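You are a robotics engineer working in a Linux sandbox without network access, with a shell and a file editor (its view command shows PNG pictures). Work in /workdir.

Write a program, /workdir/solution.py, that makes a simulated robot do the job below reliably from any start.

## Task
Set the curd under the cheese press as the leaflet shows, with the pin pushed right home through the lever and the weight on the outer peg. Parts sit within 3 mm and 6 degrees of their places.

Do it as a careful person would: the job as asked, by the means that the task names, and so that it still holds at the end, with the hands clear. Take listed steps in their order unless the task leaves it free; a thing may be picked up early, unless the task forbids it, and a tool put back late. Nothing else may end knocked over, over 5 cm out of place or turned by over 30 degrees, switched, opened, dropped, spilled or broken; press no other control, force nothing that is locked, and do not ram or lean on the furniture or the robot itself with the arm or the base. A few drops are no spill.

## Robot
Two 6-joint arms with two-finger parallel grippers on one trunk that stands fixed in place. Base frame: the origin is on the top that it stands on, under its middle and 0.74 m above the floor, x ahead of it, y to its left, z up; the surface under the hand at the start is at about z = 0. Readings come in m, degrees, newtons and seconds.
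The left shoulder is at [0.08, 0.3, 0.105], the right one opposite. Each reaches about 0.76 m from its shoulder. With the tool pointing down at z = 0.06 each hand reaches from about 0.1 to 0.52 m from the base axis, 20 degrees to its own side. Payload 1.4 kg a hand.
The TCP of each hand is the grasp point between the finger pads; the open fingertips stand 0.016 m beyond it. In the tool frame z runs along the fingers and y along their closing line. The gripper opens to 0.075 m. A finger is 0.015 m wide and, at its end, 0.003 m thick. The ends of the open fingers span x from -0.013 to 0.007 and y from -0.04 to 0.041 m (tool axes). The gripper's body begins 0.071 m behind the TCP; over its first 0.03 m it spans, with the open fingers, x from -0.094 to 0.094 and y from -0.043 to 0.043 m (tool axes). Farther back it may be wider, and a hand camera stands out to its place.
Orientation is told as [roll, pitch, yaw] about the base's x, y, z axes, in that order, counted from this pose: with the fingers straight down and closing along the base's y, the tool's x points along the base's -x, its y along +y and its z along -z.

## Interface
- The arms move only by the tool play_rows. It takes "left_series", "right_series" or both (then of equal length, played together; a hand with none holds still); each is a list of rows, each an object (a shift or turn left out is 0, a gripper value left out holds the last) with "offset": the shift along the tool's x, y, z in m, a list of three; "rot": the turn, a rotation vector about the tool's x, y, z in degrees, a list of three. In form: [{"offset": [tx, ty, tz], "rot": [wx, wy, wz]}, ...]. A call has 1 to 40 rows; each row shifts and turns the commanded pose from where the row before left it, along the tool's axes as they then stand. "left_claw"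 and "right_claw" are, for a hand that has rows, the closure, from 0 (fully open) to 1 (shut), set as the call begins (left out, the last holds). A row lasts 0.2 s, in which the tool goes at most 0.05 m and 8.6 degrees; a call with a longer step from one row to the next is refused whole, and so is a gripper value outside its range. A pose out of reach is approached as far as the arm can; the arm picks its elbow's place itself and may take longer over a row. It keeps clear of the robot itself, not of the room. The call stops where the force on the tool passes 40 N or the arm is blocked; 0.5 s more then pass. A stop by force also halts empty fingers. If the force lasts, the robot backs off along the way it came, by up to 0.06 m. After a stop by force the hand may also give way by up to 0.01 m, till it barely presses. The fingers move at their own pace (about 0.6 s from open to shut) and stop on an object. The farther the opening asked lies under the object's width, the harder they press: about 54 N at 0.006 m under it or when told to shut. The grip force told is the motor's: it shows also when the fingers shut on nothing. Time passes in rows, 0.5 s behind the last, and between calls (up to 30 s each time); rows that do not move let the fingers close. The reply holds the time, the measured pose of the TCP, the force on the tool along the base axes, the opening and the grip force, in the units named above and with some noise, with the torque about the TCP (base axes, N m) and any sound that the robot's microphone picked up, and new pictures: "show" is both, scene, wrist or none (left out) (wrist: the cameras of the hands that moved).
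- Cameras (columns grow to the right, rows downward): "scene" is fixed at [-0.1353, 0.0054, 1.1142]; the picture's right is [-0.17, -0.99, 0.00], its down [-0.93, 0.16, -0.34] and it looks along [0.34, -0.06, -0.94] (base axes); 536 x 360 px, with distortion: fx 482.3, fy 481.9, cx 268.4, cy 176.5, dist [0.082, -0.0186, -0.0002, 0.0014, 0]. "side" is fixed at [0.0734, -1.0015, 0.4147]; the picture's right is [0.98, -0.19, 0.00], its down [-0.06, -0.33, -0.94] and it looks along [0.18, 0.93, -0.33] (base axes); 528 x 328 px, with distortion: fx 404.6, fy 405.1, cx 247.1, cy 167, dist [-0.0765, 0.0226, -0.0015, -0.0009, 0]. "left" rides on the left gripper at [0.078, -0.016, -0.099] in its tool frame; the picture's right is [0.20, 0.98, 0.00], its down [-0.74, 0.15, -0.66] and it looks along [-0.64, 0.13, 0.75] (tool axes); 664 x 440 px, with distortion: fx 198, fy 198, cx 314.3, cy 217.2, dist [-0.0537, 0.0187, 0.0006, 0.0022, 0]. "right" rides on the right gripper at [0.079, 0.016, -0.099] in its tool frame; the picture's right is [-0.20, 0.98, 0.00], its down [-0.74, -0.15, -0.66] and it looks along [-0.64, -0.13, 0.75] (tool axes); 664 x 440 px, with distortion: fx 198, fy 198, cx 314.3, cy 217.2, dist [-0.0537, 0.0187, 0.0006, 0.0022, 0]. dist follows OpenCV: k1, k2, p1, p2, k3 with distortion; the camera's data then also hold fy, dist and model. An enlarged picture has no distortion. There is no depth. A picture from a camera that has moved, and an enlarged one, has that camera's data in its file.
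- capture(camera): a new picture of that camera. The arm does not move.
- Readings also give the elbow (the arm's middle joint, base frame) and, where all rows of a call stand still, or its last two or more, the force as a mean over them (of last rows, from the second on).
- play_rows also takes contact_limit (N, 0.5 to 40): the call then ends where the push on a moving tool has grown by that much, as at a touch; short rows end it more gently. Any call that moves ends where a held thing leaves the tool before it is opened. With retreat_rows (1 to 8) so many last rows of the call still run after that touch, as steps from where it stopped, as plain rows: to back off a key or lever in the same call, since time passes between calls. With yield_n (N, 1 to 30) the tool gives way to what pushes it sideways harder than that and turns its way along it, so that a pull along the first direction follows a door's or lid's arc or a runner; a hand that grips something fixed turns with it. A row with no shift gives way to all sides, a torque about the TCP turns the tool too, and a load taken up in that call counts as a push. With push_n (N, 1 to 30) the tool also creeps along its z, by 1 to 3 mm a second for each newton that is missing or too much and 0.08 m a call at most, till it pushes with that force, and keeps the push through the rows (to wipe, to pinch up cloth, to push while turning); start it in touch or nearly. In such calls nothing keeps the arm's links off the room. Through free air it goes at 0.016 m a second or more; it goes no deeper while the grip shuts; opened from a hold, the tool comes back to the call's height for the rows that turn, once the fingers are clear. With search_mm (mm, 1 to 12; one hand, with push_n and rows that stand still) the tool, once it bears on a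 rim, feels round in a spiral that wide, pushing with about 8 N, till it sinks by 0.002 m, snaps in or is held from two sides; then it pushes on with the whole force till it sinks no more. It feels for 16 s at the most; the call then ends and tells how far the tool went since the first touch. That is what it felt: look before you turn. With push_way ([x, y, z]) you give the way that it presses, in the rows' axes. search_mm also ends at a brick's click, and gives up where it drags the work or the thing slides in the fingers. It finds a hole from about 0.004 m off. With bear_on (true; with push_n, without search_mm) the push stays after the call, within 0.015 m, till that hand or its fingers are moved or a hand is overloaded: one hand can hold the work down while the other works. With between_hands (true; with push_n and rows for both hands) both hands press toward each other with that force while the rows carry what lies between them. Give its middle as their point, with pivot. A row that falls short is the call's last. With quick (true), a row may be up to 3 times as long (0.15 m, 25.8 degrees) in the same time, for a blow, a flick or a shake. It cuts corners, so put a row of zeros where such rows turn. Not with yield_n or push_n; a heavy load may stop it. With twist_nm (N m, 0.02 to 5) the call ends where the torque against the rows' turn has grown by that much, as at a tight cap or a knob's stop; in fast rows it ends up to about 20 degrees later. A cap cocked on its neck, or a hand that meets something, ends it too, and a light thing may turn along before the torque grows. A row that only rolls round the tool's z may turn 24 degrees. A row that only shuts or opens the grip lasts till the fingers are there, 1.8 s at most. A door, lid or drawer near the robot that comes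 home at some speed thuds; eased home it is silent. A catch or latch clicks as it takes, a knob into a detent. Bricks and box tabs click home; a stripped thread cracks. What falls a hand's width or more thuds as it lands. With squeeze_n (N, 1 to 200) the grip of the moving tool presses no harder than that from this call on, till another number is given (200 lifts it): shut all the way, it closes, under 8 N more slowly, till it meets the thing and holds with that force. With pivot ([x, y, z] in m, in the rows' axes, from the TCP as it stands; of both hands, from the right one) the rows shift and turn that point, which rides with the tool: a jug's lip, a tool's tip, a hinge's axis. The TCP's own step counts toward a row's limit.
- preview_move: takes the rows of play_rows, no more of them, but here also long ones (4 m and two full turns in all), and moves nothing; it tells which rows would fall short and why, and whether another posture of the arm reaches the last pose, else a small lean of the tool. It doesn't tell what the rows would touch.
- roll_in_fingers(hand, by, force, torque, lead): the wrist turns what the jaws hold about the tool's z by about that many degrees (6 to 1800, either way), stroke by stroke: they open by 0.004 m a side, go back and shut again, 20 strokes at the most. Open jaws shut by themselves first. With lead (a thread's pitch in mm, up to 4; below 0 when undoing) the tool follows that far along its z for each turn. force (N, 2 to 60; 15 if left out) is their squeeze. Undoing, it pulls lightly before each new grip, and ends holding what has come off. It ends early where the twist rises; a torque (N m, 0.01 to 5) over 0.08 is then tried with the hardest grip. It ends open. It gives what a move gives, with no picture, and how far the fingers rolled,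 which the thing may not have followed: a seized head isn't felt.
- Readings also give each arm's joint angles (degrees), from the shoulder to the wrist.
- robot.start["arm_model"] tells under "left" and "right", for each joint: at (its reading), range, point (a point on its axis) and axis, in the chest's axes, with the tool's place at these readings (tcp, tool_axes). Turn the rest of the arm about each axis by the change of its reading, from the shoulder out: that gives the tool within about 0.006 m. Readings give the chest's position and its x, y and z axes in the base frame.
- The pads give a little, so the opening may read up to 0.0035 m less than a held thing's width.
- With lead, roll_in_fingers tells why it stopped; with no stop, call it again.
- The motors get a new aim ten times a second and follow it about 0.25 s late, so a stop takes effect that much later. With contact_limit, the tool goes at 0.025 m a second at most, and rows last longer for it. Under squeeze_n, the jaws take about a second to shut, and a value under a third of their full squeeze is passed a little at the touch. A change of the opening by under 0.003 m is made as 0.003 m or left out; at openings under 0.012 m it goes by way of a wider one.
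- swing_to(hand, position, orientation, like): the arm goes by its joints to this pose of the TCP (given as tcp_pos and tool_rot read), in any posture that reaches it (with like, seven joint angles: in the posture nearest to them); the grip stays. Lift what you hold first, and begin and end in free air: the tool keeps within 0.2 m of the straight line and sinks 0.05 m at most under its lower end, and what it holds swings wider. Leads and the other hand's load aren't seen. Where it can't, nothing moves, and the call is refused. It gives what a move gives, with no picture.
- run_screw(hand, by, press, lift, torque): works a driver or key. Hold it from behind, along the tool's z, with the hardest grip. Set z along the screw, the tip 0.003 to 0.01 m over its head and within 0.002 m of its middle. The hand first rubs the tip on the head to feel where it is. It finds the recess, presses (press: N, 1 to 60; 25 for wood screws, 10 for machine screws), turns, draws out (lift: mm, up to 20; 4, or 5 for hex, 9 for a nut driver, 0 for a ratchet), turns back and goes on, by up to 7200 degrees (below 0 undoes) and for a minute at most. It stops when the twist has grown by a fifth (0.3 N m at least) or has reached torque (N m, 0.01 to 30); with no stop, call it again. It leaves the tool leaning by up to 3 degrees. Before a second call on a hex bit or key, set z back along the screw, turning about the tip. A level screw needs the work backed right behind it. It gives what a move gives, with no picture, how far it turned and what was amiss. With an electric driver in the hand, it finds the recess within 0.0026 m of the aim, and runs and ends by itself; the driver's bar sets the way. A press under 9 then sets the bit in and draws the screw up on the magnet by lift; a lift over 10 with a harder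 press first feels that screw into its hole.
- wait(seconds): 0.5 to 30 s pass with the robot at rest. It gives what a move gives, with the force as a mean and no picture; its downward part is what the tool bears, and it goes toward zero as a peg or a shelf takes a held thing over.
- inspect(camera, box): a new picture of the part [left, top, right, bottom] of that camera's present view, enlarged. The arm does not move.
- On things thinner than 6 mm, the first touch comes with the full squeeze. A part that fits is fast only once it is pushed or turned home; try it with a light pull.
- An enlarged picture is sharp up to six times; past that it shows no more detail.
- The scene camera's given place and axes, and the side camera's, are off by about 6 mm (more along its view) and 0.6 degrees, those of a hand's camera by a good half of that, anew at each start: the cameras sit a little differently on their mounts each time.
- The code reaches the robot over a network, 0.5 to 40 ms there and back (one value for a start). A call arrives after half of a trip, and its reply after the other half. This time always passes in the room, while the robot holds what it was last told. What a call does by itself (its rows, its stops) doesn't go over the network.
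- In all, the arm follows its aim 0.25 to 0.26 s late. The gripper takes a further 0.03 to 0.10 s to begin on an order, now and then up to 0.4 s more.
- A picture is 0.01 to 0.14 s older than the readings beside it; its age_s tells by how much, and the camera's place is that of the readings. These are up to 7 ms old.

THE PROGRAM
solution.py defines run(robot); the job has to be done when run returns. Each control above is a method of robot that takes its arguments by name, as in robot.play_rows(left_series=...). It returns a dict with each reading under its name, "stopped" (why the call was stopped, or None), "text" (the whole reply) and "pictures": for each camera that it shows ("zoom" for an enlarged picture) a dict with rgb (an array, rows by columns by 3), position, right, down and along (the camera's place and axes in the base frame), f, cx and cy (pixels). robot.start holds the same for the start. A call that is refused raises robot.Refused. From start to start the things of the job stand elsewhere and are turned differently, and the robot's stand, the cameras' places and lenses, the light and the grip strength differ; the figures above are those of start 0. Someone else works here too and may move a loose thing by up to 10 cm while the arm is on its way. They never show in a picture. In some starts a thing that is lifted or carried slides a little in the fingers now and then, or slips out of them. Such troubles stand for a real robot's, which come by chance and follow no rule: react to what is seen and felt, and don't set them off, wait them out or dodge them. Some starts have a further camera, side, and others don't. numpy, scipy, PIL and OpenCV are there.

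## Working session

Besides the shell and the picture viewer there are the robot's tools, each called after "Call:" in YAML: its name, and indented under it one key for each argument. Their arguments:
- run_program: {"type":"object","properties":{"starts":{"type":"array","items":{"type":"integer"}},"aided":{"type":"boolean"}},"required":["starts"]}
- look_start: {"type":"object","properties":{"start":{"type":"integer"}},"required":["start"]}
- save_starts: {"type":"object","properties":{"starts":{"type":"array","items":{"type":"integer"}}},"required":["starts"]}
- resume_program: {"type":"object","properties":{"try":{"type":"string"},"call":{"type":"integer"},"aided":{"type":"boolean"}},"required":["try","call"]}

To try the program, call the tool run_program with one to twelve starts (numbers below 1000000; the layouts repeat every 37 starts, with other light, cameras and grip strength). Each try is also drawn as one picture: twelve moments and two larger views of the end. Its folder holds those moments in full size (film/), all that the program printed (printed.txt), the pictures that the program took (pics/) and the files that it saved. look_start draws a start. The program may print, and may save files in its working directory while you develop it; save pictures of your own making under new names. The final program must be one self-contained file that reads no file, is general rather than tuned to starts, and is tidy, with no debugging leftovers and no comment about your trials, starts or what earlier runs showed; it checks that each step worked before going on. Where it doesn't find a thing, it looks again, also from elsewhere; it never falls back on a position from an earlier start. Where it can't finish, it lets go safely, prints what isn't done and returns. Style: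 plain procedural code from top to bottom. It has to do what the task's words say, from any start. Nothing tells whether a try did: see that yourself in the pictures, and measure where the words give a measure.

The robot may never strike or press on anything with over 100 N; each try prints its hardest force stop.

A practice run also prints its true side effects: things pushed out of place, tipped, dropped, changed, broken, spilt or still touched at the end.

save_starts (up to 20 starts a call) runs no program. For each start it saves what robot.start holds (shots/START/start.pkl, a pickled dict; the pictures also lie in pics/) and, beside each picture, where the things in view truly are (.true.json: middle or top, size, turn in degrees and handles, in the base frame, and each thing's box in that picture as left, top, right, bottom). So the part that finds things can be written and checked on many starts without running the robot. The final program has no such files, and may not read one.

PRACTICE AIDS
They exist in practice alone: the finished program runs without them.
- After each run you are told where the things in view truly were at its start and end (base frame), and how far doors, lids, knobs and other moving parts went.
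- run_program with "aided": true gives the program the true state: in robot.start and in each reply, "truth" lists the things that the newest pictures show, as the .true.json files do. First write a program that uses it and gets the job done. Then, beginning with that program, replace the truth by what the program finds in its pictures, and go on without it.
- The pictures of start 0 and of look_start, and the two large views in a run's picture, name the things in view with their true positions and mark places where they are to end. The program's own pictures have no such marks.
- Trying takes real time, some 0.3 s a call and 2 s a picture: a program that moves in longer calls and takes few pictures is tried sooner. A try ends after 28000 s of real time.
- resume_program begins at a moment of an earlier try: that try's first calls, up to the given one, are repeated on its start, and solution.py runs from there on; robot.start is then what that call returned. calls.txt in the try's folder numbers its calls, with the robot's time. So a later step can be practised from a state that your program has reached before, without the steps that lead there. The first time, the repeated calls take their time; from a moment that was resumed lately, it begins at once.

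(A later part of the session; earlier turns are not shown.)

```bash
cd /workdir && ls src dev runs && wc -l src/*.py && cat dev/build.sh && cat src/a_core.py src/b_shapes.py
```

```text
dev:
ba.py
ba1.pkl
ba2.py
ba3.py
build.sh
e1.py
e2.py
e3.py
err.py
err2.py
gr.py
gr2.py
kin.py
load.py
mk.sh
mot.py
show.py
sn.py
surv.py
t_col.py
t_feet.py
t_park.py
t_plan.py
t_rod.py
t_search.py
tl.py
views8.pkl
vis.py
x1.py
x2.py
x3.py
x4.py

runs:
002_start1
003_start1
004_start8
005_start8
006_start8
007_start8
008_start18
009_start18
010_start0
010_start1
010_start2
010_start3
010_start4
010_start5
010_start6
010_start7
010_start8
010_start9
011_start8

src:
a_core.py
b_shapes.py
c_vision.py
d_arms.py
e_motion.py
f_search.py
g_survey.py
h_hand.py
i_plan.py
j_steps.py
y_debug.py
  140 src/a_core.py
  249 src/b_shapes.py
  182 src/c_vision.py
  122 src/d_arms.py
  163 src/e_motion.py
  138 src/f_search.py
   84 src/g_survey.py
  205 src/h_hand.py
   99 src/i_plan.py
   81 src/j_steps.py
   10 src/y_debug.py
 1473 total
#!/bin/bash
# build.sh [extra dev file ...]
cd /workdir; cat src/[a-y]_*.py "$@" > solution.py
"""Assemble the lever cheese press: dish, mould, curd, follower, push rod, lever, pin, weight.

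Things are found by fitting their shapes to the pictures. The press serves as the
gauge on which the cameras and the arms' joint errors are calibrated. Units are metres and radians.
"""
import cv2
import numpy as np
from scipy.optimize import least_squares
from scipy.sparse.csgraph import dijkstra
from scipy.spatial import ConvexHull
from scipy.spatial.transform import Rotation

MM = 0.001
DEG = np.pi / 180
X, Y, Z = np.eye(3)
HANDS = ("left", "right")


class Trouble(Exception):
    """A step did not work out."""


# ---------------------------------------------------------------- poses (4 x 4, stackable)

def unit(v):
    return v / np.maximum(np.linalg.norm(v, axis=-1, keepdims=True), 1e-12)


def pose(rot=np.eye(3), pos=(0, 0, 0)):
    rot, pos = np.asarray(rot, float), np.asarray(pos, float)
    out = np.zeros(np.broadcast_shapes(rot.shape[:-2], pos.shape[:-1]) + (4, 4))
    out[..., :3, :3], out[..., :3, 3], out[..., 3, 3] = rot, pos, 1
    return out


def shift(pos):
    return pose(pos=pos)


def turn(axis, angle):
    """Turn about coordinate axis 0, 1 or 2."""
    rot = np.zeros(np.shape(angle) + (3, 3))
    i, j = (axis + 1) % 3, (axis + 2) % 3
    rot[..., axis, axis] = 1
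    rot[..., i, i] = rot[..., j, j] = np.cos(angle)
    rot[..., j, i], rot[..., i, j] = np.sin(angle), -np.sin(angle)
    return pose(rot)


def twist(v):
    """Pose from a shift and a rotation vector."""
    v = np.asarray(v, float)
    return pose(Rotation.from_rotvec(v[..., 3:].reshape(-1, 3)).as_matrix().reshape(v.shape[:-1] + (3, 3)), v[..., :3])


def untwist(frame):
    rot = Rotation.from_matrix(frame[..., :3, :3].reshape(-1, 3, 3)).as_rotvec()
    return np.concatenate([frame[..., :3, 3], rot.reshape(frame.shape[:-2] + (3,))], -1)


def inverse(frame):
    rot = np.swapaxes(frame[..., :3, :3], -1, -2)
    return pose(rot, -(rot @ frame[..., :3, 3:])[..., 0])


def carry(frame, points):
    """Points (n x 3) taken through one pose or a stack of poses."""
    return np.asarray(points) @ np.swapaxes(frame[..., :3, :3], -1, -2) + frame[..., None, :3, 3]


def nudged(frame, v):
    """The pose shifted, and turned about its own origin, along the world's axes."""
    step = twist(v)
    return pose(step[..., :3, :3] @ frame[..., :3, :3], step[..., :3, 3] + frame[..., :3, 3])


def gap_between(frame, goal):
    """The nudge that takes a pose to the goal."""
    return untwist(pose(goal[..., :3, :3] @ np.swapaxes(frame[..., :3, :3], -1, -2), goal[..., :3, 3] - frame[..., :3, 3]))


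def grid(*axes):
    return np.stack(np.meshgrid(*axes, indexing="ij"), -1).reshape(-1, len(axes))


def span(half, step):
    return np.arange(-round(half / step), round(half / step) + 1) * step


def spread(along, about, rot=np.eye(3)):
    """Covariance of a nudge from deviations along and about the axes of rot."""
    full = np.kron(np.eye(2), rot)
    return full @ np.diag(np.r_[np.broadcast_to(along, 3), np.broadcast_to(about, 3)] ** 2) @ full.T


# ---------------------------------------------------------------- arm kinematics
# Joints: base yaw, shoulder, elbow, wrist pitch, wrist side (0 in the arm's plane), roll.

SHOULDER = {"left": np.array([0.06, 0.3, 0.105]), "right": np.array([0.06, -0.3, 0.105])}
LINKS = [((0, 0, 0), 2), ((0.02, 0, 0), 1), ((0, 0, 0.264), 1), ((-0.06, 0, 0.245), 1), ((0, 0, 0.074), 0), ((0, 0, 0), 2)]
TCP = np.array([0.044, 0, 0.1664])
LIMITS = {"left": np.radians([[-173, -88, 20, -88, -88, -118], [148, 118, 175, 88, 88, 118]]),
          "right": np.radians([[-148, -88, 20, -88, -88, -118], [173, 118, 175, 88, 88, 118]])}
DOWN = turn(1, np.pi)
MOUNT = {hand: shift((0.0790, -0.0163 * side, -0.0990)) @ turn(2, (90 - 11.71 * side) * DEG) @ turn(0, -41.04 * DEG)
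         for hand, side in zip(HANDS, (1, -1))}


def link_frames(hand, q):
    """Frames of the six links and of the tool."""
    frames, frame = [], shift(SHOULDER[hand])
    for (offset, axis), angle in zip(LINKS, np.moveaxis(q, -1, 0)):
        frame = frame @ shift(offset) @ turn(axis, angle)
        frames.append(frame)
    return frames + [frame @ shift(TCP)]


def solve_joints(hand, tool):
    """Joint angles for tool poses; NaN where a pose is out of reach."""
    upper, fore, kink = 0.264, np.hypot(0.245, 0.06), np.arctan2(0.06, 0.245)
    wrist = tool[..., :3, 3] - tool[..., :3, :3] @ TCP - SHOULDER[hand]
    yaw = np.arctan2(wrist[..., 1], wrist[..., 0])
    rot = turn(2, -yaw) @ tool
    side = -np.arcsin(np.clip(rot[..., 1, 2], -1, 1))
    pitch = np.arctan2(rot[..., 0, 2], rot[..., 2, 2]) % (2 * np.pi)
    rest = turn(0, -side) @ turn(1, -pitch) @ rot
    out = np.hypot(wrist[..., 0], wrist[..., 1]) - 0.02 - 0.074 * np.sin(pitch)
    up = wrist[..., 2] - 0.074 * np.cos(pitch)
    bend = (out ** 2 + up ** 2 - upper ** 2 - fore ** 2) / (2 * upper * fore)
    elbow = np.where(abs(bend) < 1, np.arccos(np.clip(bend, -1, 1)), np.nan)
    shoulder = np.arctan2(out, up) - np.arctan2(fore * np.sin(elbow), upper + fore * bend)
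    return np.stack([yaw, shoulder, elbow + kink, pitch - shoulder - elbow - kink, side,
                     np.arctan2(rest[..., 1, 0], rest[..., 0, 0])], -1)


def read_tool(reply, hand):
    rot = Rotation.from_euler("xyz", reply[hand + "_tool_rot"], degrees=True).as_matrix()
    return pose(rot, reply[hand + "_tcp_pos"]) @ DOWN


# ---------------------------------------------------------------- shapes (given in mm)
# A solid is a block, a tube or a convex hull. An edge sample is a row of
# point, tangent, the two faces' normals, rounding radius, and side (for a cylinder's outline).

def block(low, high, colour=None, at=np.eye(4)):
    low, high = np.array(low) * MM, np.array(high) * MM
    half = abs(high - low) / 2
    planes = np.c_[np.vstack([np.eye(3), -np.eye(3)]), -np.tile(half, 2)]
    return dict(at=at @ shift((low + high) / 2), half=half, planes=planes, size=np.linalg.norm(half), colour=colour)


def tube(outer, inner, bottom, top, colour=None, at=np.eye(4)):
    half = (top - bottom) / 2 * MM
    return dict(at=at @ shift(Z * (top + bottom) / 2 * MM), radii=(outer * MM, inner * MM), half=np.array([outer * MM, outer * MM, half]),
                size=np.hypot(outer * MM, half), colour=colour)


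def hull(points):
    points = np.array(points) * MM
    middle = points.mean(0)
    planes = np.unique(ConvexHull(points - middle).equations.round(7), axis=0)
    return dict(at=shift(middle), planes=planes, size=np.linalg.norm(points - middle, axis=1).max(), colour=None)


def rod_between(start, end, radius):
    axis = unit(end - start)
    across = unit(np.cross(axis, Y + 0.01 * X))
    return tube(radius / MM, 0, 0, np.linalg.norm(end - start) / MM, at=pose(np.c_[across, np.cross(axis, across), axis], start))


def placed(solids, frame):
    return [dict(solid, at=frame @ solid["at"]) for solid in solids]


def ray_depth(solid, origins, rays, inset=0.0):
    """Distance along each ray to the solid, shrunk by the inset; infinite for a miss."""
    rot = solid["at"][:3, :3]
    start, way = (origins - solid["at"][:3, 3]) @ rot, rays @ rot
    if "planes" in solid:
        height = start @ solid["planes"][:, :3].T + solid["planes"][:, 3] + inset
        rate = way @ solid["planes"][:, :3].T + 1e-12
        near = np.where(rate < 0, -height / rate, 0).max(-1).clip(0)
        far = np.where(rate > 0, -height / rate, np.inf).min(-1)
    else:
        outer, inner = solid["radii"]
        ends = [(side * (solid["half"][2] - inset) - start[..., 2]) / (way[..., 2] + 1e-12) for side in (-1, 1)]
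        flat = (way[..., :2] ** 2).sum(-1) + 1e-12
        middle = -(start[..., :2] * way[..., :2]).sum(-1) / flat
        miss = (start[..., :2] ** 2).sum(-1) / flat - middle ** 2
        wall, bore = [np.sqrt((r ** 2 / flat - miss).clip(0)) for r in (outer - inset, inner + inset if inner else 0)]
        near = np.maximum(np.minimum(*ends), middle - wall).clip(0)
        near = np.where(abs(near - middle) < bore, middle + bore, near)
        far = np.minimum(np.maximum(*ends), middle + wall)
    return np.where(near < far, near, np.inf)


def distance_to(solid, points):
    """Signed distance of points from a solid; for a hull, a lower bound of it."""
    local = (points - solid["at"][:3, 3]) @ solid["at"][:3, :3]
    if "half" not in solid:
        return (local @ solid["planes"][:, :3].T + solid["planes"][:, 3]).max(-1)
    if "radii" in solid:
        outer, inner = solid["radii"]
        radius = np.hypot(local[..., 0], local[..., 1])
        beyond = np.stack([np.maximum(radius - outer, inner - radius if inner else -1), abs(local[..., 2]) - solid["half"][2]], -1)
    else:
        beyond = abs(local) - solid["half"]
    return np.linalg.norm(beyond.clip(0), axis=-1) + beyond.max(-1).clip(None, 0)


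def skin_points(solid):
    """Points on the outside of a block or a tube."""
    steps = [np.linspace(-half, half, 2 + int(half / (8 * MM))) for half in solid["half"]]
    if "radii" in solid:
        angle, height = grid(np.arange(0, 360, 22.5) * DEG, steps[2]).T
        points = np.c_[solid["radii"][0] * np.cos(angle), solid["radii"][0] * np.sin(angle), height]
    else:
        points = grid(*steps)
    return carry(solid["at"], points)


def edge(start, end, normal_a, normal_b, count, radius=0, side=0):
    start, end = np.array(start) * MM, np.array(end) * MM
    points = start + (np.arange(count)[:, None] + 0.5) / count * (end - start)
    return np.c_[points, np.tile(np.r_[unit(end - start), normal_a, normal_b, radius * MM, side], (count, 1))]


def moved_edges(edges, frame):
    ways = edges[:, 3:12].reshape(-1, 3, 3) @ frame[:3, :3].T
    return np.c_[carry(frame, edges[:, :3]), ways.reshape(-1, 9), edges[:, 12:]]


def turned_edges(profile, count=48, at=np.eye(4), skip=()):
    """Edges of a turned profile of (radius, height) corners, listed up the outside and in over the top."""
    profile = np.array(profile, float)
    slope = unit(np.diff(profile, axis=0))
    normals = np.c_[slope[:, 1], np.zeros(len(slope)), -slope[:, 0]]
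    spins = turn(2, np.arange(count) * 2 * np.pi / count)[:, :3, :3]
    rows = []
    for i, (radius, height) in enumerate(profile[:-1]):
        if i > 0 and i not in skip:
            parts = [spins @ v for v in ((radius * MM, 0, height * MM), Y, normals[i - 1], normals[i])]
            rows.append(np.hstack(parts + [np.zeros((count, 2))]))
        top = profile[i + 1]
        if top[0] == radius and top[1] > height + 3:
            samples = int(np.clip((top[1] - height) / 2, 3, 14))
            rows += [edge((0, 0, height), (0, 0, top[1]), 0 * X, 0 * X, samples, radius, side) for side in (1, -1)]
    return moved_edges(np.vstack(rows), at)


def block_edges(low, high, counts, radius=0):
    """Edges of a block, with so many samples on those along x, y and z."""
    rows, axes = [], np.eye(3)
    inner = np.array([low, high], float) + [[radius], [-radius]]
    for k, a, b in grid(range(3), range(2), range(2)):
        i, j = (k + 1) % 3, (k + 2) % 3
        corner = inner[a, i] * axes[i] + inner[b, j] * axes[j]
        if counts[k]:
            rows.append(edge(corner + inner[0, k] * axes[k], corner + inner[1, k] * axes[k],
                             (2 * a - 1) * axes[i], (2 * b - 1) * axes[j], counts[k], radius))
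    return np.vstack(rows)


def body(edges, solids):
    skin = np.vstack([skin_points(solid) for solid in solids])
    middle = (skin.min(0) + skin.max(0)) / 2
    return dict(edges=np.vstack(edges), solids=solids, skin=skin, middle=middle, size=np.linalg.norm(skin - middle, axis=1).max())


def mouth_edges(radius, face, at):
    """The rims of a countersunk hole along y, on the faces at +-face."""
    return [turned_edges([(radius + 1, face), (radius, face), (radius - 1, face - 1)], 20, at @ turn(0, side * np.pi / 2)) for side in (1, -1)]


def press_body():
    """Origin on the table under the ring's middle; x runs along the lever, away from the post."""
    edges = [block_edges((-125, -65, 0), (155, 65, 20), (40, 20, 0), 2),
             turned_edges([(56, 19), (56, 20), (56, 24), (50.7, 24), (50.7, 20), (50.7, 19)], 60)[:240],
             block_edges((-119, -19.5, 20), (-75, 19.5, 139), (0, 0, 24), 1.6),
             block_edges((-119, -19.5, 139), (-75, 19.5, 166), (0, 0, 6)),
             edge((-75, -7.5, 139), (-75, 7.5, 139), X, Z, 6),
             edge((-117, -16, 168.3), (-117, 16, 168.3), Z, unit(Z - X), 8)]
    edges += mouth_edges(5.9, 19.5, shift(HINGE))
    solids = [block((-125, -65, 0), (155, 65, 20), "wood"), tube(56, 50.7, 20, 24),
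              block((-119, -19.5, 20), (-75, 19.5, 139), "wood"), block((-119, -19.5, 139), (-105.5, 19.5, 167), "wood")]
    for side in (1, -1):
        solids.append(block((-105.5, 7.5 * side, 139), (-75, 19.5 * side, 167), "wood"))
        solids += [tube(8, 0, 20, 26, at=shift((x * MM, 52 * side * MM, 0))) for x in (-112, 142)]
        edges.append(edge((-75, 7.5 * side, 139), (-75, 7.5 * side, 166), X, -side * Y, 8))
        for y, out in ((19.5 * side, side), (7.5 * side, -side)):
            bevel = unit(Z + out * Y)
            edges.append(edge((-102, y - 2 * out, 168.3), (-78, y - 2 * out, 168.3), Z, bevel, 8))
            edges.append(edge((-102, y, 166.2), (-78, y, 166.2), out * Y, bevel, 8))
    return body(edges, solids)


def lever_body():
    """Origin in the middle of the pivot hole; x runs toward the pegs."""
    edges = [block_edges((-15, -7, -11), (15, 7, 11), (8, 4, 6)), block_edges((15, -7, -11), (230, 7, 11), (40, 0, 0), 1.5),
             block_edges((215, -7, -11), (230, 7, 11), (0, 4, 6), 1.5)] + mouth_edges(5.5, 7, np.eye(4))
    solids = [block((-15, -7, -11), (15, 7, 11), "brass"), block((15, -6.7, -10.7), (229.7, 6.7, 10.7), "wood")]
    for x in PEGS:
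        at = shift(x * X)
        edges.append(turned_edges([(0, 11), (15, 11), (15, 14), (4, 14), (4, 27), (2.3, 30), (0, 30)], 24, at, skip=(3, 4)))
        solids += [tube(15, 0, 11, 14, "brass", at), tube(4, 0, 14, 28, None, at)]
    return body(edges, solids)


def blocks_body(blocks, colour):
    edges = [block_edges(low, high, np.clip(np.subtract(high, low) // 5, 0, 16).astype(int)) for low, high in blocks]
    return body(edges, [block(low, high, colour) for low, high in blocks])


HINGE = np.array([-90, 0, 150]) * MM
PEGS = (160 * MM, 215 * MM)
LEAFLET_LEAN = turn(0, -30 * DEG)
BODIES = {
    "press": press_body(),
    "dish": body([turned_edges([(0, 0), (50, 0), (50, 20.5), (49, 22), (48.4, 22), (47.4, 20.5), (47.4, 3), (34.8, 3), (34.8, 9), (31, 9), (31, 3), (0, 3)],
                               60, skip=(3, 4, 6))],
                 [tube(47.4, 0, 0, 3, "grey"), tube(50, 47.4, 0, 21.5), tube(34.8, 31, 3, 9, "grey")]),
    "mould": body([turned_edges([(0, 0), (30, 0), (30, 70), (27, 70), (27, 2), (0, 2)])],
                  [tube(30, 27, 0, 70, "grey"), tube(27, 0, 0, 2, "black")]),
    "curd": body([turned_edges([(0, 0), (23, 0), (25.2, 3.5), (25.2, 44.2), (23, 48), (0, 48)])],
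                 [tube(25.2, 0, 3.5, 44.2, "cream"), tube(23, 0, 0, 48, "cream")]),
    "follower": body([turned_edges([(0, 0), (24.5, 0), (26, 1.5), (26, 11.5), (25, 12.5), (12, 12.5), (12, 36), (8.1, 36), (6.6, 34.5), (6.6, 20)], skip=(5,))],
                     [tube(26, 0, 1.5, 11.5, "wood"), tube(24.5, 0, 0, 12.5, "wood"), tube(12, 8.1, 12, 36, "wood"), tube(8.5, 6.6, 12, 34.5)]),
    "rod": body([turned_edges([(0, 0), (5.2, 0), (6, 0.8), (6, 14), (9, 14), (9, 38), (12, 38), (12, 43), (11, 44), (0, 44)], 32, skip=(3, 5))],
                [tube(6, 0, 0.8, 14, "grey"), tube(9, 0, 14, 38, "grey"), tube(12, 0, 38, 43, "grey"), tube(11, 0, 43, 44, "grey")]),
    "lever": lever_body(),
    "pin": body([turned_edges([(0, -20), (8.5, -20), (9.8, -18.7), (9.8, -0.5), (9.3, 0), (4, 0), (4, 41), (2, 47), (0, 47)], 24, skip=(4, 5, 6))],
                [tube(9.8, 0, -18.7, -0.5, "red"), tube(8.5, 0, -20, 0, "red"), tube(4, 0, 0, 42), tube(2, 0, 42, 47)]),
    "weight": body([turned_edges([(0, 0), (21, 0), (22.5, 1.5), (22.5, 43), (20.5, 45), (0, 45)])],
                   [tube(22.5, 0, 1.5, 43, "black"), tube(20.5, 0, 0, 45, "black")]),
    "slate": body([turned_edges([(0, 0), (44, 0), (44, 7), (0, 7)])], [tube(44, 0, 0, 7, "black")]),
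    "lever rest": blocks_body([((-86, -25, 0), (-74, 25, 14)), ((74, -25, 0), (86, 25, 14)), ((-74, -9, 0), (74, 9, 6))], "white"),
    "pin rest": blocks_body([((-22, -35, 0), (22, 35, 5)), ((-11, 5, 5), (-6, 28, 27)), ((6, 5, 5), (11, 28, 27)), ((-5, -20, 5), (5, -12, 13))], "white"),
    "rod rest": body([block_edges((-25, -25, 0), (25, 25, 5), (10, 10, 0)), turned_edges([(0, 5), (14, 5), (14, 20), (6.5, 20), (6.5, 5)], 32)],
                     [block((-25, -25, 0), (25, 25, 5), "white"), tube(14, 6.5, 5, 20, "white")]),
    "cheeses": body([block_edges((-120, -57, 0), (120, 57, 14), (20, 10, 0))]
                    + [turned_edges([(0, 14), (28, 14), (28, 54), (0, 54)], 32, shift(x * MM * X)) for x in (-75, 0, 75)],
                    [tube(28, 0, 14, 54, "orange", shift(x * MM * X)) for x in (0, -75, 75)] + [block((-120, -57, 0), (120, 57, 14))]),
    "leaflet": body([moved_edges(block_edges((-210, 0, 0), (210, 1, 305), (40, 0, 30)), LEAFLET_LEAN)],
                    [block((-209, -0.2, 1), (209, 2, 11), "white", LEAFLET_LEAN), block((-210, 0, 0), (210, 2, 305), None, LEAFLET_LEAN),
                     block((-205, 10, 0), (205, 190, 3)), block((-205, 110, 0), (205, 190, 180))]),
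}

# The mast with the robot's head and the arms' feet, in the base frame.
FEET = blocks_body([((25.5, y - 99.5, 0), (94.5, y + 99.5, 5)) for y in (300, -300)], "black")
TRUNK = [tube(55, 0, 0, 40), tube(42, 0, 40, 100), rod_between(0.05 * Z, np.array([-0.165, 0, 0.6]), 0.024),
         block((-178, -45, 600), (-88, 55, 665))] + FEET["solids"]
COLUMNS = {hand: tube(48, 0, 0, 140, at=shift(SHOULDER[hand] * (1, 1, 0))) for hand in HANDS}

FINGER = [(16, -4, 2), (12, -8, 2.5), (0, -19, 4.5), (-15, -34, 7.5), (-31, -50, 14), (-40, -65, 18), (-51, -94, 23), (-62, -94, 23)]


def finger_section(z):
    """Rear edge and thickness of a finger at a height along the tool, in mm; its front edge is at x = 6.5."""
    table = np.array(FINGER[::-1], float)
    return np.interp(z, table[:, 0], table[:, 1]), np.interp(z, table[:, 0], table[:, 2])


def finger_hulls(side):
    return [hull([(x, side * y, z) for z, rear, thick in rows for x in (rear - 1, 7.5) for y in (-0.7, thick + 1)])
            for rows in ([(17, -4, 2)] + FINGER[1:4], FINGER[3:5], FINGER[4:])]


def finger_balls():
    """Balls (x, y, z, radius) that fill the finger on the +y side when the gripper is shut."""
    balls = []
    for z in (14.7, 11, 7, 2, -4, -11, -19, -28, -38, -50):
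        rear, thick = finger_section(z)
        radius = thick / 2
        count = min(6, 2 + int((6.5 - rear) / max(2 * radius, 6)))
        balls += [(x, radius, z, radius) for x in np.linspace(rear + radius, 6.5 - radius, count)]
    return np.array(balls) * MM


FINGER_HULLS = {side: finger_hulls(side) for side in (1, -1)}
FINGER_BALLS = finger_balls()
PALM = [block((-94, -50, -86), (8, 50, -60)), tube(32, 0, -200, -86, at=shift((-0.044, 0, 0)))]
PALM_BALLS = np.array([(x, y, -73, 16) for x in (-82, -56, -30, -4) for y in (-48, -16, 16, 48)]
                      + [(-44, 0, z, 36) for z in (-105, -140, -175)] + [(x, 0, -113, 20) for x in (10, 45)]
                      + [(83, y, -104, 22) for y in (-16, 16)]) * MM
LINK_BALLS = {1: np.array([(0, 0, z, 44) for z in range(64, 280, 50)]) * MM,
              2: np.array([(-60, 0, z, 38) for z in range(10, 260, 47)]) * MM,
              3: np.array([(0, 0, 0, 42), (-45, 0, 10, 38), (-60, 0, 72, 40)]) * MM}
```

```bash
cd /workdir && cat src/c_vision.py src/d_arms.py
```

```text
# ---------------------------------------------------------------- pictures
# A view is a pinhole picture with its camera's pose ("at") and the solids that may hide things in it.

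def camera_pose(picture):
    return pose(Rotation.from_matrix(np.c_[picture["right"], picture["down"], picture["along"]]).as_matrix(), picture["position"])


def make_view(picture, at, hiders):
    rgb, focal = picture["rgb"], picture["f"]
    if picture.get("dist") is not None:
        lens = [np.array([[focal, 0, picture["cx"]], [0, fy, picture["cy"]], [0, 0, 1]]) for fy in (picture.get("fy", focal), focal)]
        maps = cv2.initUndistortRectifyMap(lens[0], np.array(picture["dist"]), None, lens[1], rgb.shape[1::-1], cv2.CV_32FC1)
        rgb = cv2.remap(rgb, *maps, cv2.INTER_LINEAR, borderMode=cv2.BORDER_REPLICATE)
    return dict(rgb=rgb, log=np.log(rgb.astype(np.float32) + 12), f=focal, centre=np.array([picture["cx"], picture["cy"]]),
                covered=np.pad(np.ones(np.subtract(rgb.shape[:2], 6), np.float32), 3), at=at, hiders=hiders, cache={})


def pixels(view, points):
    local = (points - view["at"][:3, 3]) @ view["at"][:3, :3]
    return view["f"] * local[..., :2] / np.maximum(local[..., 2:], 1e-3) + view["centre"]


def rays_through(view, pixel):
    flat = (pixel - view["centre"]) / view["f"]
    return unit(np.concatenate([flat, np.ones_like(flat[..., :1])], -1)) @ view["at"][:3, :3].T


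def in_picture(view, pixel):
    return sample(view["covered"], pixel) > 0.5


def pixel_size(view, point):
    return max((point - view["at"][:3, 3]) @ view["at"][:3, 2], 0.03) / view["f"]


def sample(image, pixel):
    """Values of an image at any array of pixels."""
    flat = pixel.reshape(-1, 2).clip(-1, 4000).astype(np.float32)
    rows = np.resize(flat, (len(flat) // 1000 + 1, 1000, 2))
    values = cv2.remap(image, rows, None, cv2.INTER_LINEAR, borderMode=cv2.BORDER_REPLICATE)
    return values.reshape((-1,) + image.shape[2:])[:len(flat)].reshape(pixel.shape[:-1] + image.shape[2:])


def in_sight(eye, points, solids, inset=0.3 * MM):
    """Which points no solid hides from the eye."""
    free = np.ones(len(points), bool)
    if not solids or not len(points):
        return free
    rays, length = unit(eye - points), np.linalg.norm(eye - points, axis=-1)
    centres, sizes = np.array([solid["at"][:3, 3] for solid in solids]) - eye, np.array([solid["size"] for solid in solids])
    along = (-rays @ centres.T).clip(0, length[:, None])
    near = (centres ** 2).sum(1) + along * (along + 2 * rays @ centres.T) < (sizes - inset) ** 2
    for k in np.flatnonzero(near.any(0)):
        free[near[:, k]] &= ray_depth(solids[k], points[near[:, k]], rays[near[:, k]], inset) > length[near[:, k]]
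    return free


def outline(view, shape, frame, others):
    """The edge samples that a view should show: points, pixels, pixel normals and weights."""
    eye = view["at"][:3, 3]
    edges = moved_edges(shape["edges"], frame)
    point, tangent, normal_a, normal_b = edges[:, 0:3], edges[:, 3:6], edges[:, 6:9], edges[:, 9:12]
    radius, side = edges[:, 12:13], edges[:, 13:14]
    sight = point - eye
    square = sight - tangent * (sight * tangent).sum(1, keepdims=True)
    across = unit(np.cross(tangent, square))
    across *= np.where(side != 0, side, np.sign((across * (normal_a + normal_b)).sum(1, keepdims=True) + 1e-9))
    near = np.minimum(radius / np.linalg.norm(square, axis=1, keepdims=True), 0.99)
    points = point + radius * (across * np.sqrt(1 - near ** 2) - near * unit(square))
    front_a, front_b = (sight * normal_a).sum(1) < 0, (sight * normal_b).sum(1) < 0
    rim = (side[:, 0] != 0) | (front_a != front_b)
    keep = (rim | (front_a & front_b & (radius[:, 0] == 0))) & in_picture(view, pixels(view, points))
    points, tangent, rim = points[keep], tangent[keep], rim[keep]
    probes = points + 0.2 * MM * across[keep] * rim[:, None] + MM * unit(eye - points)
    keep = in_sight(eye, probes, placed(shape["solids"], frame) + others + view["hiders"])
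    points, tangent, rim = points[keep], tangent[keep], rim[keep]
    pixel = pixels(view, points)
    way = unit(pixels(view, points + 0.1 * MM * tangent) - pixel)
    return points, pixel, way[:, ::-1] * (1, -1), np.where(rim, 1.0, 0.5)


def edge_field(view, blur):
    """Direction of the picture's edges (doubled angle), with their contrast levelled."""
    key = ("field", blur)
    if key not in view["cache"]:
        fine = max(0.8, blur / 4)
        image = cv2.GaussianBlur(view["log"], (0, 0), fine)
        light = image.mean(2, keepdims=True)
        image = np.dstack([light, 2 * (image - light)])
        dx, dy = [cv2.Sobel(image, cv2.CV_32F, *order) * fine / 4 for order in ((1, 0), (0, 1))]
        xx, yy, xy = (dx * dx).sum(2), (dy * dy).sum(2), (dx * dy).sum(2)
        field = np.dstack([xx - yy, 2 * xy]) / (xx + yy + 0.06 ** 2)[..., None]
        view["cache"][key] = cv2.GaussianBlur(field, (0, 0), blur) * (0.7 + 0.7 * blur / fine)
    return view["cache"][key]


def edge_match(view, pixel, normal, blur):
    field = sample(edge_field(view, float(np.round(np.clip(blur, 1, 12)))), pixel)
    value = field[..., 0] * (normal[:, 0] ** 2 - normal[:, 1] ** 2) + field[..., 1] * 2 * normal[:, 0] * normal[:, 1]
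    return np.minimum(value, 1) * in_picture(view, pixel)


def nearest_edges(view, pixel, normal, reach):
    """Offset to the best edge within reach along each normal, and how clear that edge is."""
    step = max(1, round(reach / 8))
    count = int(np.ceil(reach / step)) + 1
    if ("soft", step) not in view["cache"]:
        view["cache"]["soft", step] = cv2.GaussianBlur(view["log"], (0, 0), 0.7 * step)
    offsets = np.arange(-count - 1, count + 2)
    line = pixel[:, None] + step * offsets[:, None] * normal[:, None]
    beside = step * normal[:, None, ::-1] * (1, -1)
    profile = sum(sample(view["cache"]["soft", step], line + k * beside) for k in (-2, 0, 2)) / 3
    change = profile[:, 2:] - profile[:, :-2]
    light = change.mean(2)
    strength = np.sqrt(light ** 2 + 4 * ((change - light[..., None]) ** 2).sum(2))
    before, here, after = strength[:, :-2], strength[:, 1:-1], strength[:, 2:]
    offsets = offsets[2:-2]
    merit = ((here >= before) & (here > after)) * here / (here + 0.15) * np.exp(-0.5 * (offsets / (0.6 * count)) ** 2)
    best = np.arange(len(pixel)), merit.argmax(1)
    fraction = 0.5 * (before - after)[best] / np.minimum((before - 2 * here + after)[best], -1e-6)
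    clear = (merit[best] > 0) * np.clip((here[best] - 0.025) / 0.1, 0, 1)
    return (offsets[best[1]] + fraction.clip(-1, 1)) * step, clear


def fit_pose(shape, frame, views, others, prior, reaches, slack=0.0):
    """Pull a shape onto the edges in the views.

    The prior is a pose and its covariance; each view may also be off by the slack.
    Gives the pose, what the edges alone tell of it (an information matrix), and the share of edges found.
    """
    size = 6 + 2 * len(views)
    stiff = np.eye(size) / max(slack, 1e-6) ** 2
    stiff[:6, :6] = np.linalg.inv(prior[1])
    drift = np.zeros((len(views), 2))
    for reach in reaches:
        seen = []
        for k, view in enumerate(views):
            points, pixel, normal, weight = outline(view, shape, frame, others)
            if len(points) >= 8:
                scale = pixel_size(view, points.mean(0))
                pixel = pixel + drift[k] / scale
                offset, clear = nearest_edges(view, pixel, normal, max(reach / scale, 2))
                seen.append((k, view, carry(inverse(frame), points), normal, (pixel * normal).sum(1) + offset, weight, clear, scale))
        for _ in range(3):
            told, pull, found, total = np.zeros((size, size)), np.zeros(size), 0, 1e-9
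            for k, view, local, normal, aim, weight, clear, scale in seen:
                points = carry(frame, local)
                error = ((pixels(view, points) + drift[k] / scale) * normal).sum(1) - aim
                eye = (points - view["at"][:3, 3]) @ view["at"][:3, :3]
                slope = view["f"] / eye[:, 2:] * np.c_[normal, -(normal * eye[:, :2]).sum(1) / eye[:, 2]] @ view["at"][:3, :3].T
                rows = np.zeros((len(points), size))
                rows[:, :6] = np.c_[slope, np.cross(points - frame[:3, 3], slope)]
                rows[:, 6 + 2 * k:8 + 2 * k] = normal / scale
                noise = max(0.6, reach / scale / 2.5)
                trust = weight * clear / (1 + (error / noise) ** 2) ** 2 / noise ** 2 / 5
                told += rows.T @ (trust[:, None] * rows)
                pull += rows.T @ (trust * error)
                found += (weight * (clear > 0.1) * (abs(error) < max(1, 0.35 * MM / scale))).sum()
                total += weight.sum()
            step = -np.linalg.solve(told + stiff, pull + stiff @ np.r_[gap_between(prior[0], frame), drift.ravel()])
            frame, drift = nudged(frame, step[:6]), drift + step[6:].reshape(-1, 2)
    told = told[:6, :6] - told[:6, 6:] @ np.linalg.solve((told + stiff)[6:, 6:], told[6:, :6])
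    return frame, told, found / max(total, 20)


def plan_view(tiles, at, hiders):
    """Join a camera's enlarged pictures into one that looks straight down at the table, a millimetre a pixel."""
    eye = at[:3, 3]
    plan = pose(np.array([-Y, -X, -Z]).T, eye)
    picture = dict(rgb=np.zeros((900, 1500, 3), np.uint8), f=eye[2] / MM, cx=750 - eye[1] / MM, cy=800 - eye[0] / MM)
    lens = np.array([[picture["f"], 0, picture["cx"]], [0, picture["f"], picture["cy"]], [0, 0, 1]])
    total, weight = np.zeros((900, 1500, 3)), np.full((900, 1500), 1e-6)
    for tile in tiles:
        warp = lens @ plan[:3, :3].T @ at[:3, :3] @ np.linalg.inv([[tile["f"], 0, tile["cx"]], [0, tile["f"], tile["cy"]], [0, 0, 1]])
        inside = cv2.distanceTransform(np.pad(np.ones(np.subtract(tile["rgb"].shape[:2], 4), np.uint8), 2), cv2.DIST_L1, 3)
        share = cv2.warpPerspective(inside, warp, (1500, 900))
        total += share[..., None] * cv2.warpPerspective(tile["rgb"], warp, (1500, 900), flags=cv2.INTER_CUBIC)
        weight += share
    picture["rgb"] = (total / weight[..., None]).round().astype(np.uint8)
    return dict(make_view(picture, plan, hiders), covered=np.pad(weight[1:-1, 1:-1] > 3, 1).astype(np.float32))


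# ---------------------------------------------------------------- the arms as they really stand
# An arm's errors are its joint offsets, its joints' give under gravity, its camera's mount and its foot.

MASSES = [(1, (0, 0, 0.132), 1.47), (2, (-0.054, 0, 0.122), 0.98), (3, (0, 0, 0.05), 0.46), (4, (0, 0, 0), 0.35), (5, (0, 0, 0.07), 0.7)]
USUAL_ERRORS = np.r_[np.zeros(6), np.array([0, 0.03, 0.03, 0.45, 0.45, 0.45]) * DEG, np.zeros(12)]
ERROR_SPREAD = np.r_[np.array([1.5, 1.5, 2, 3, 3, 3]) * DEG, np.array([0.01, 0.05, 0.05, 0.25, 0.25, 0.25]) * DEG,
                     [3 * MM] * 3, [0.3 * DEG] * 3, 2 * MM, 2 * MM, MM, [0.1 * DEG] * 3]
OPEN = 75 * MM


def gravity_torques(hand, q, load):
    frames, torques = link_frames(hand, q), np.zeros(np.shape(q))
    for link, point, mass in MASSES + [(6, (0, 0, 0), load)]:
        where = frames[link][..., :3, :3] @ point + frames[link][..., :3, 3]
        for j, (_, axis) in enumerate(LINKS[:link + 1]):
            lever, way = where - frames[j][..., :3, 3], frames[j][..., :3, axis]
            torques[..., j] += 9.81 * mass * (lever[..., 0] * way[..., 1] - lever[..., 1] * way[..., 0])
    return torques


def joint_errors(arm, q):
    return arm["errors"][:6] + arm["errors"][6:12] * gravity_torques(arm["hand"], q, arm["load"])


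def foot_pose(arm):
    return shift(SHOULDER[arm["hand"]]) @ twist(arm["errors"][18:]) @ shift(-SHOULDER[arm["hand"]])


def true_frames(arm, q):
    """Where the links and the tool are when the joints read q."""
    foot = foot_pose(arm)
    return [foot @ frame for frame in link_frames(arm["hand"], q + joint_errors(arm, q))]


def camera_mount(arm):
    return MOUNT[arm["hand"]] @ twist(arm["errors"][12:18])


def tool_pose(arm):
    return true_frames(arm, arm["q"])[-1]


def joints_for(arm, tool):
    """The joint readings at which the tool really has these poses."""
    true = solve_joints(arm["hand"], inverse(foot_pose(arm)) @ tool)
    return true - joint_errors(arm, true - joint_errors(arm, true))


def joint_room(arm, q):
    """How far a posture is from the joints' limits and from having the wrist over the base axis; negative out of reach."""
    low, high = LIMITS[arm["hand"]]
    slopes = np.cumsum(q[..., 1:4], -1)
    out = 0.02 + np.sin(slopes) @ (0.264, 0.245, 0.074) - 0.06 * np.cos(slopes[..., 1])
    return np.nan_to_num(np.minimum(np.minimum(q - low, high - q).min(-1), 4 * (out - 0.07)), nan=-1)


def gripper_solids(gap):
    return PALM + [solid for side in (1, -1) for solid in placed(FINGER_HULLS[side], shift(side * gap / 2 * Y))]


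def gripper_balls(gap):
    return np.vstack([PALM_BALLS] + [(FINGER_BALLS + (0, gap / 2, 0, 0)) * (1, side, 1, 1) for side in (1, -1)])


def arm_solids(arm):
    frames = true_frames(arm, arm["q"])
    solids = [COLUMNS[arm["hand"]]] + placed(gripper_solids(arm["gap"]), frames[-1])
    for link, balls in LINK_BALLS.items():
        ends = carry(frames[link], balls[[0, -1], :3])
        way = unit(ends[1] - ends[0]) * 0.03
        solids.append(rod_between(ends[0] - way, ends[1] + way, balls[:, 3].max()))
    return solids


def thing_solids(cell, but=()):
    return [solid for name, frame in cell["things"].items() if name not in but for solid in placed(BODIES[name]["solids"], frame)]


def obstacles(cell, arm, but=()):
    """All that the arm must keep clear of."""
    others = [solid for other in cell["arms"].values() if other is not arm for solid in arm_solids(other)]
    return TRUNK + cell["walls"] + others + thing_solids(cell, but)


def ball_clearance(centres, radii, solids, horizon=0.06):
    """Least distance of each set of balls from the table and the solids, up to the horizon."""
    least = np.minimum(centres[..., 2] - radii, horizon).min(-1)
    middle = centres.mean(-2)
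    reach = (np.linalg.norm(centres - middle[..., None, :], axis=-1) + radii).max(-1)
    for solid in solids:
        near = distance_to(solid, middle) - reach < least
        if near.any():
            least[near] = np.minimum(least[near], (distance_to(solid, centres[near]) - radii).min(-1))
    return least


def link_clearance(arm, frames, solids):
    gaps = [ball_clearance(carry(frames[link], balls[:, :3]), balls[:, 3], solids) for link, balls in LINK_BALLS.items()]
    return np.min(gaps, axis=0)


def hand_clearance(arm, frames, balls, solids):
    """Clearance of balls that ride with the tool, also from the arm's own column and upper arm."""
    centres = carry(frames[-1], balls[:, :3])
    own = distance_to(tube(44, 0, -40, 300), carry(inverse(frames[1]) @ frames[-1], balls[:, :3])) - balls[:, 3]
    return np.minimum(ball_clearance(centres, balls[:, 3], solids + [COLUMNS[arm["hand"]]]), own.min(-1))


def load_balls(name, grip):
    """The skin of a part in the tool's frame, as balls without size."""
    return np.pad(carry(grip, BODIES[name]["skin"]), ((0, 0), (0, 1)))


def clearance(arm, q, solids):
    """Clearance of the arm, with what it holds, in each of the postures."""
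    frames = true_frames(arm, q)
    balls = gripper_balls(arm["gap"])
    if arm["held"]:
        balls = np.vstack([balls, load_balls(arm["held"], arm["grip"])])
    return np.minimum(link_clearance(arm, frames, solids), hand_clearance(arm, frames, balls, solids))
```

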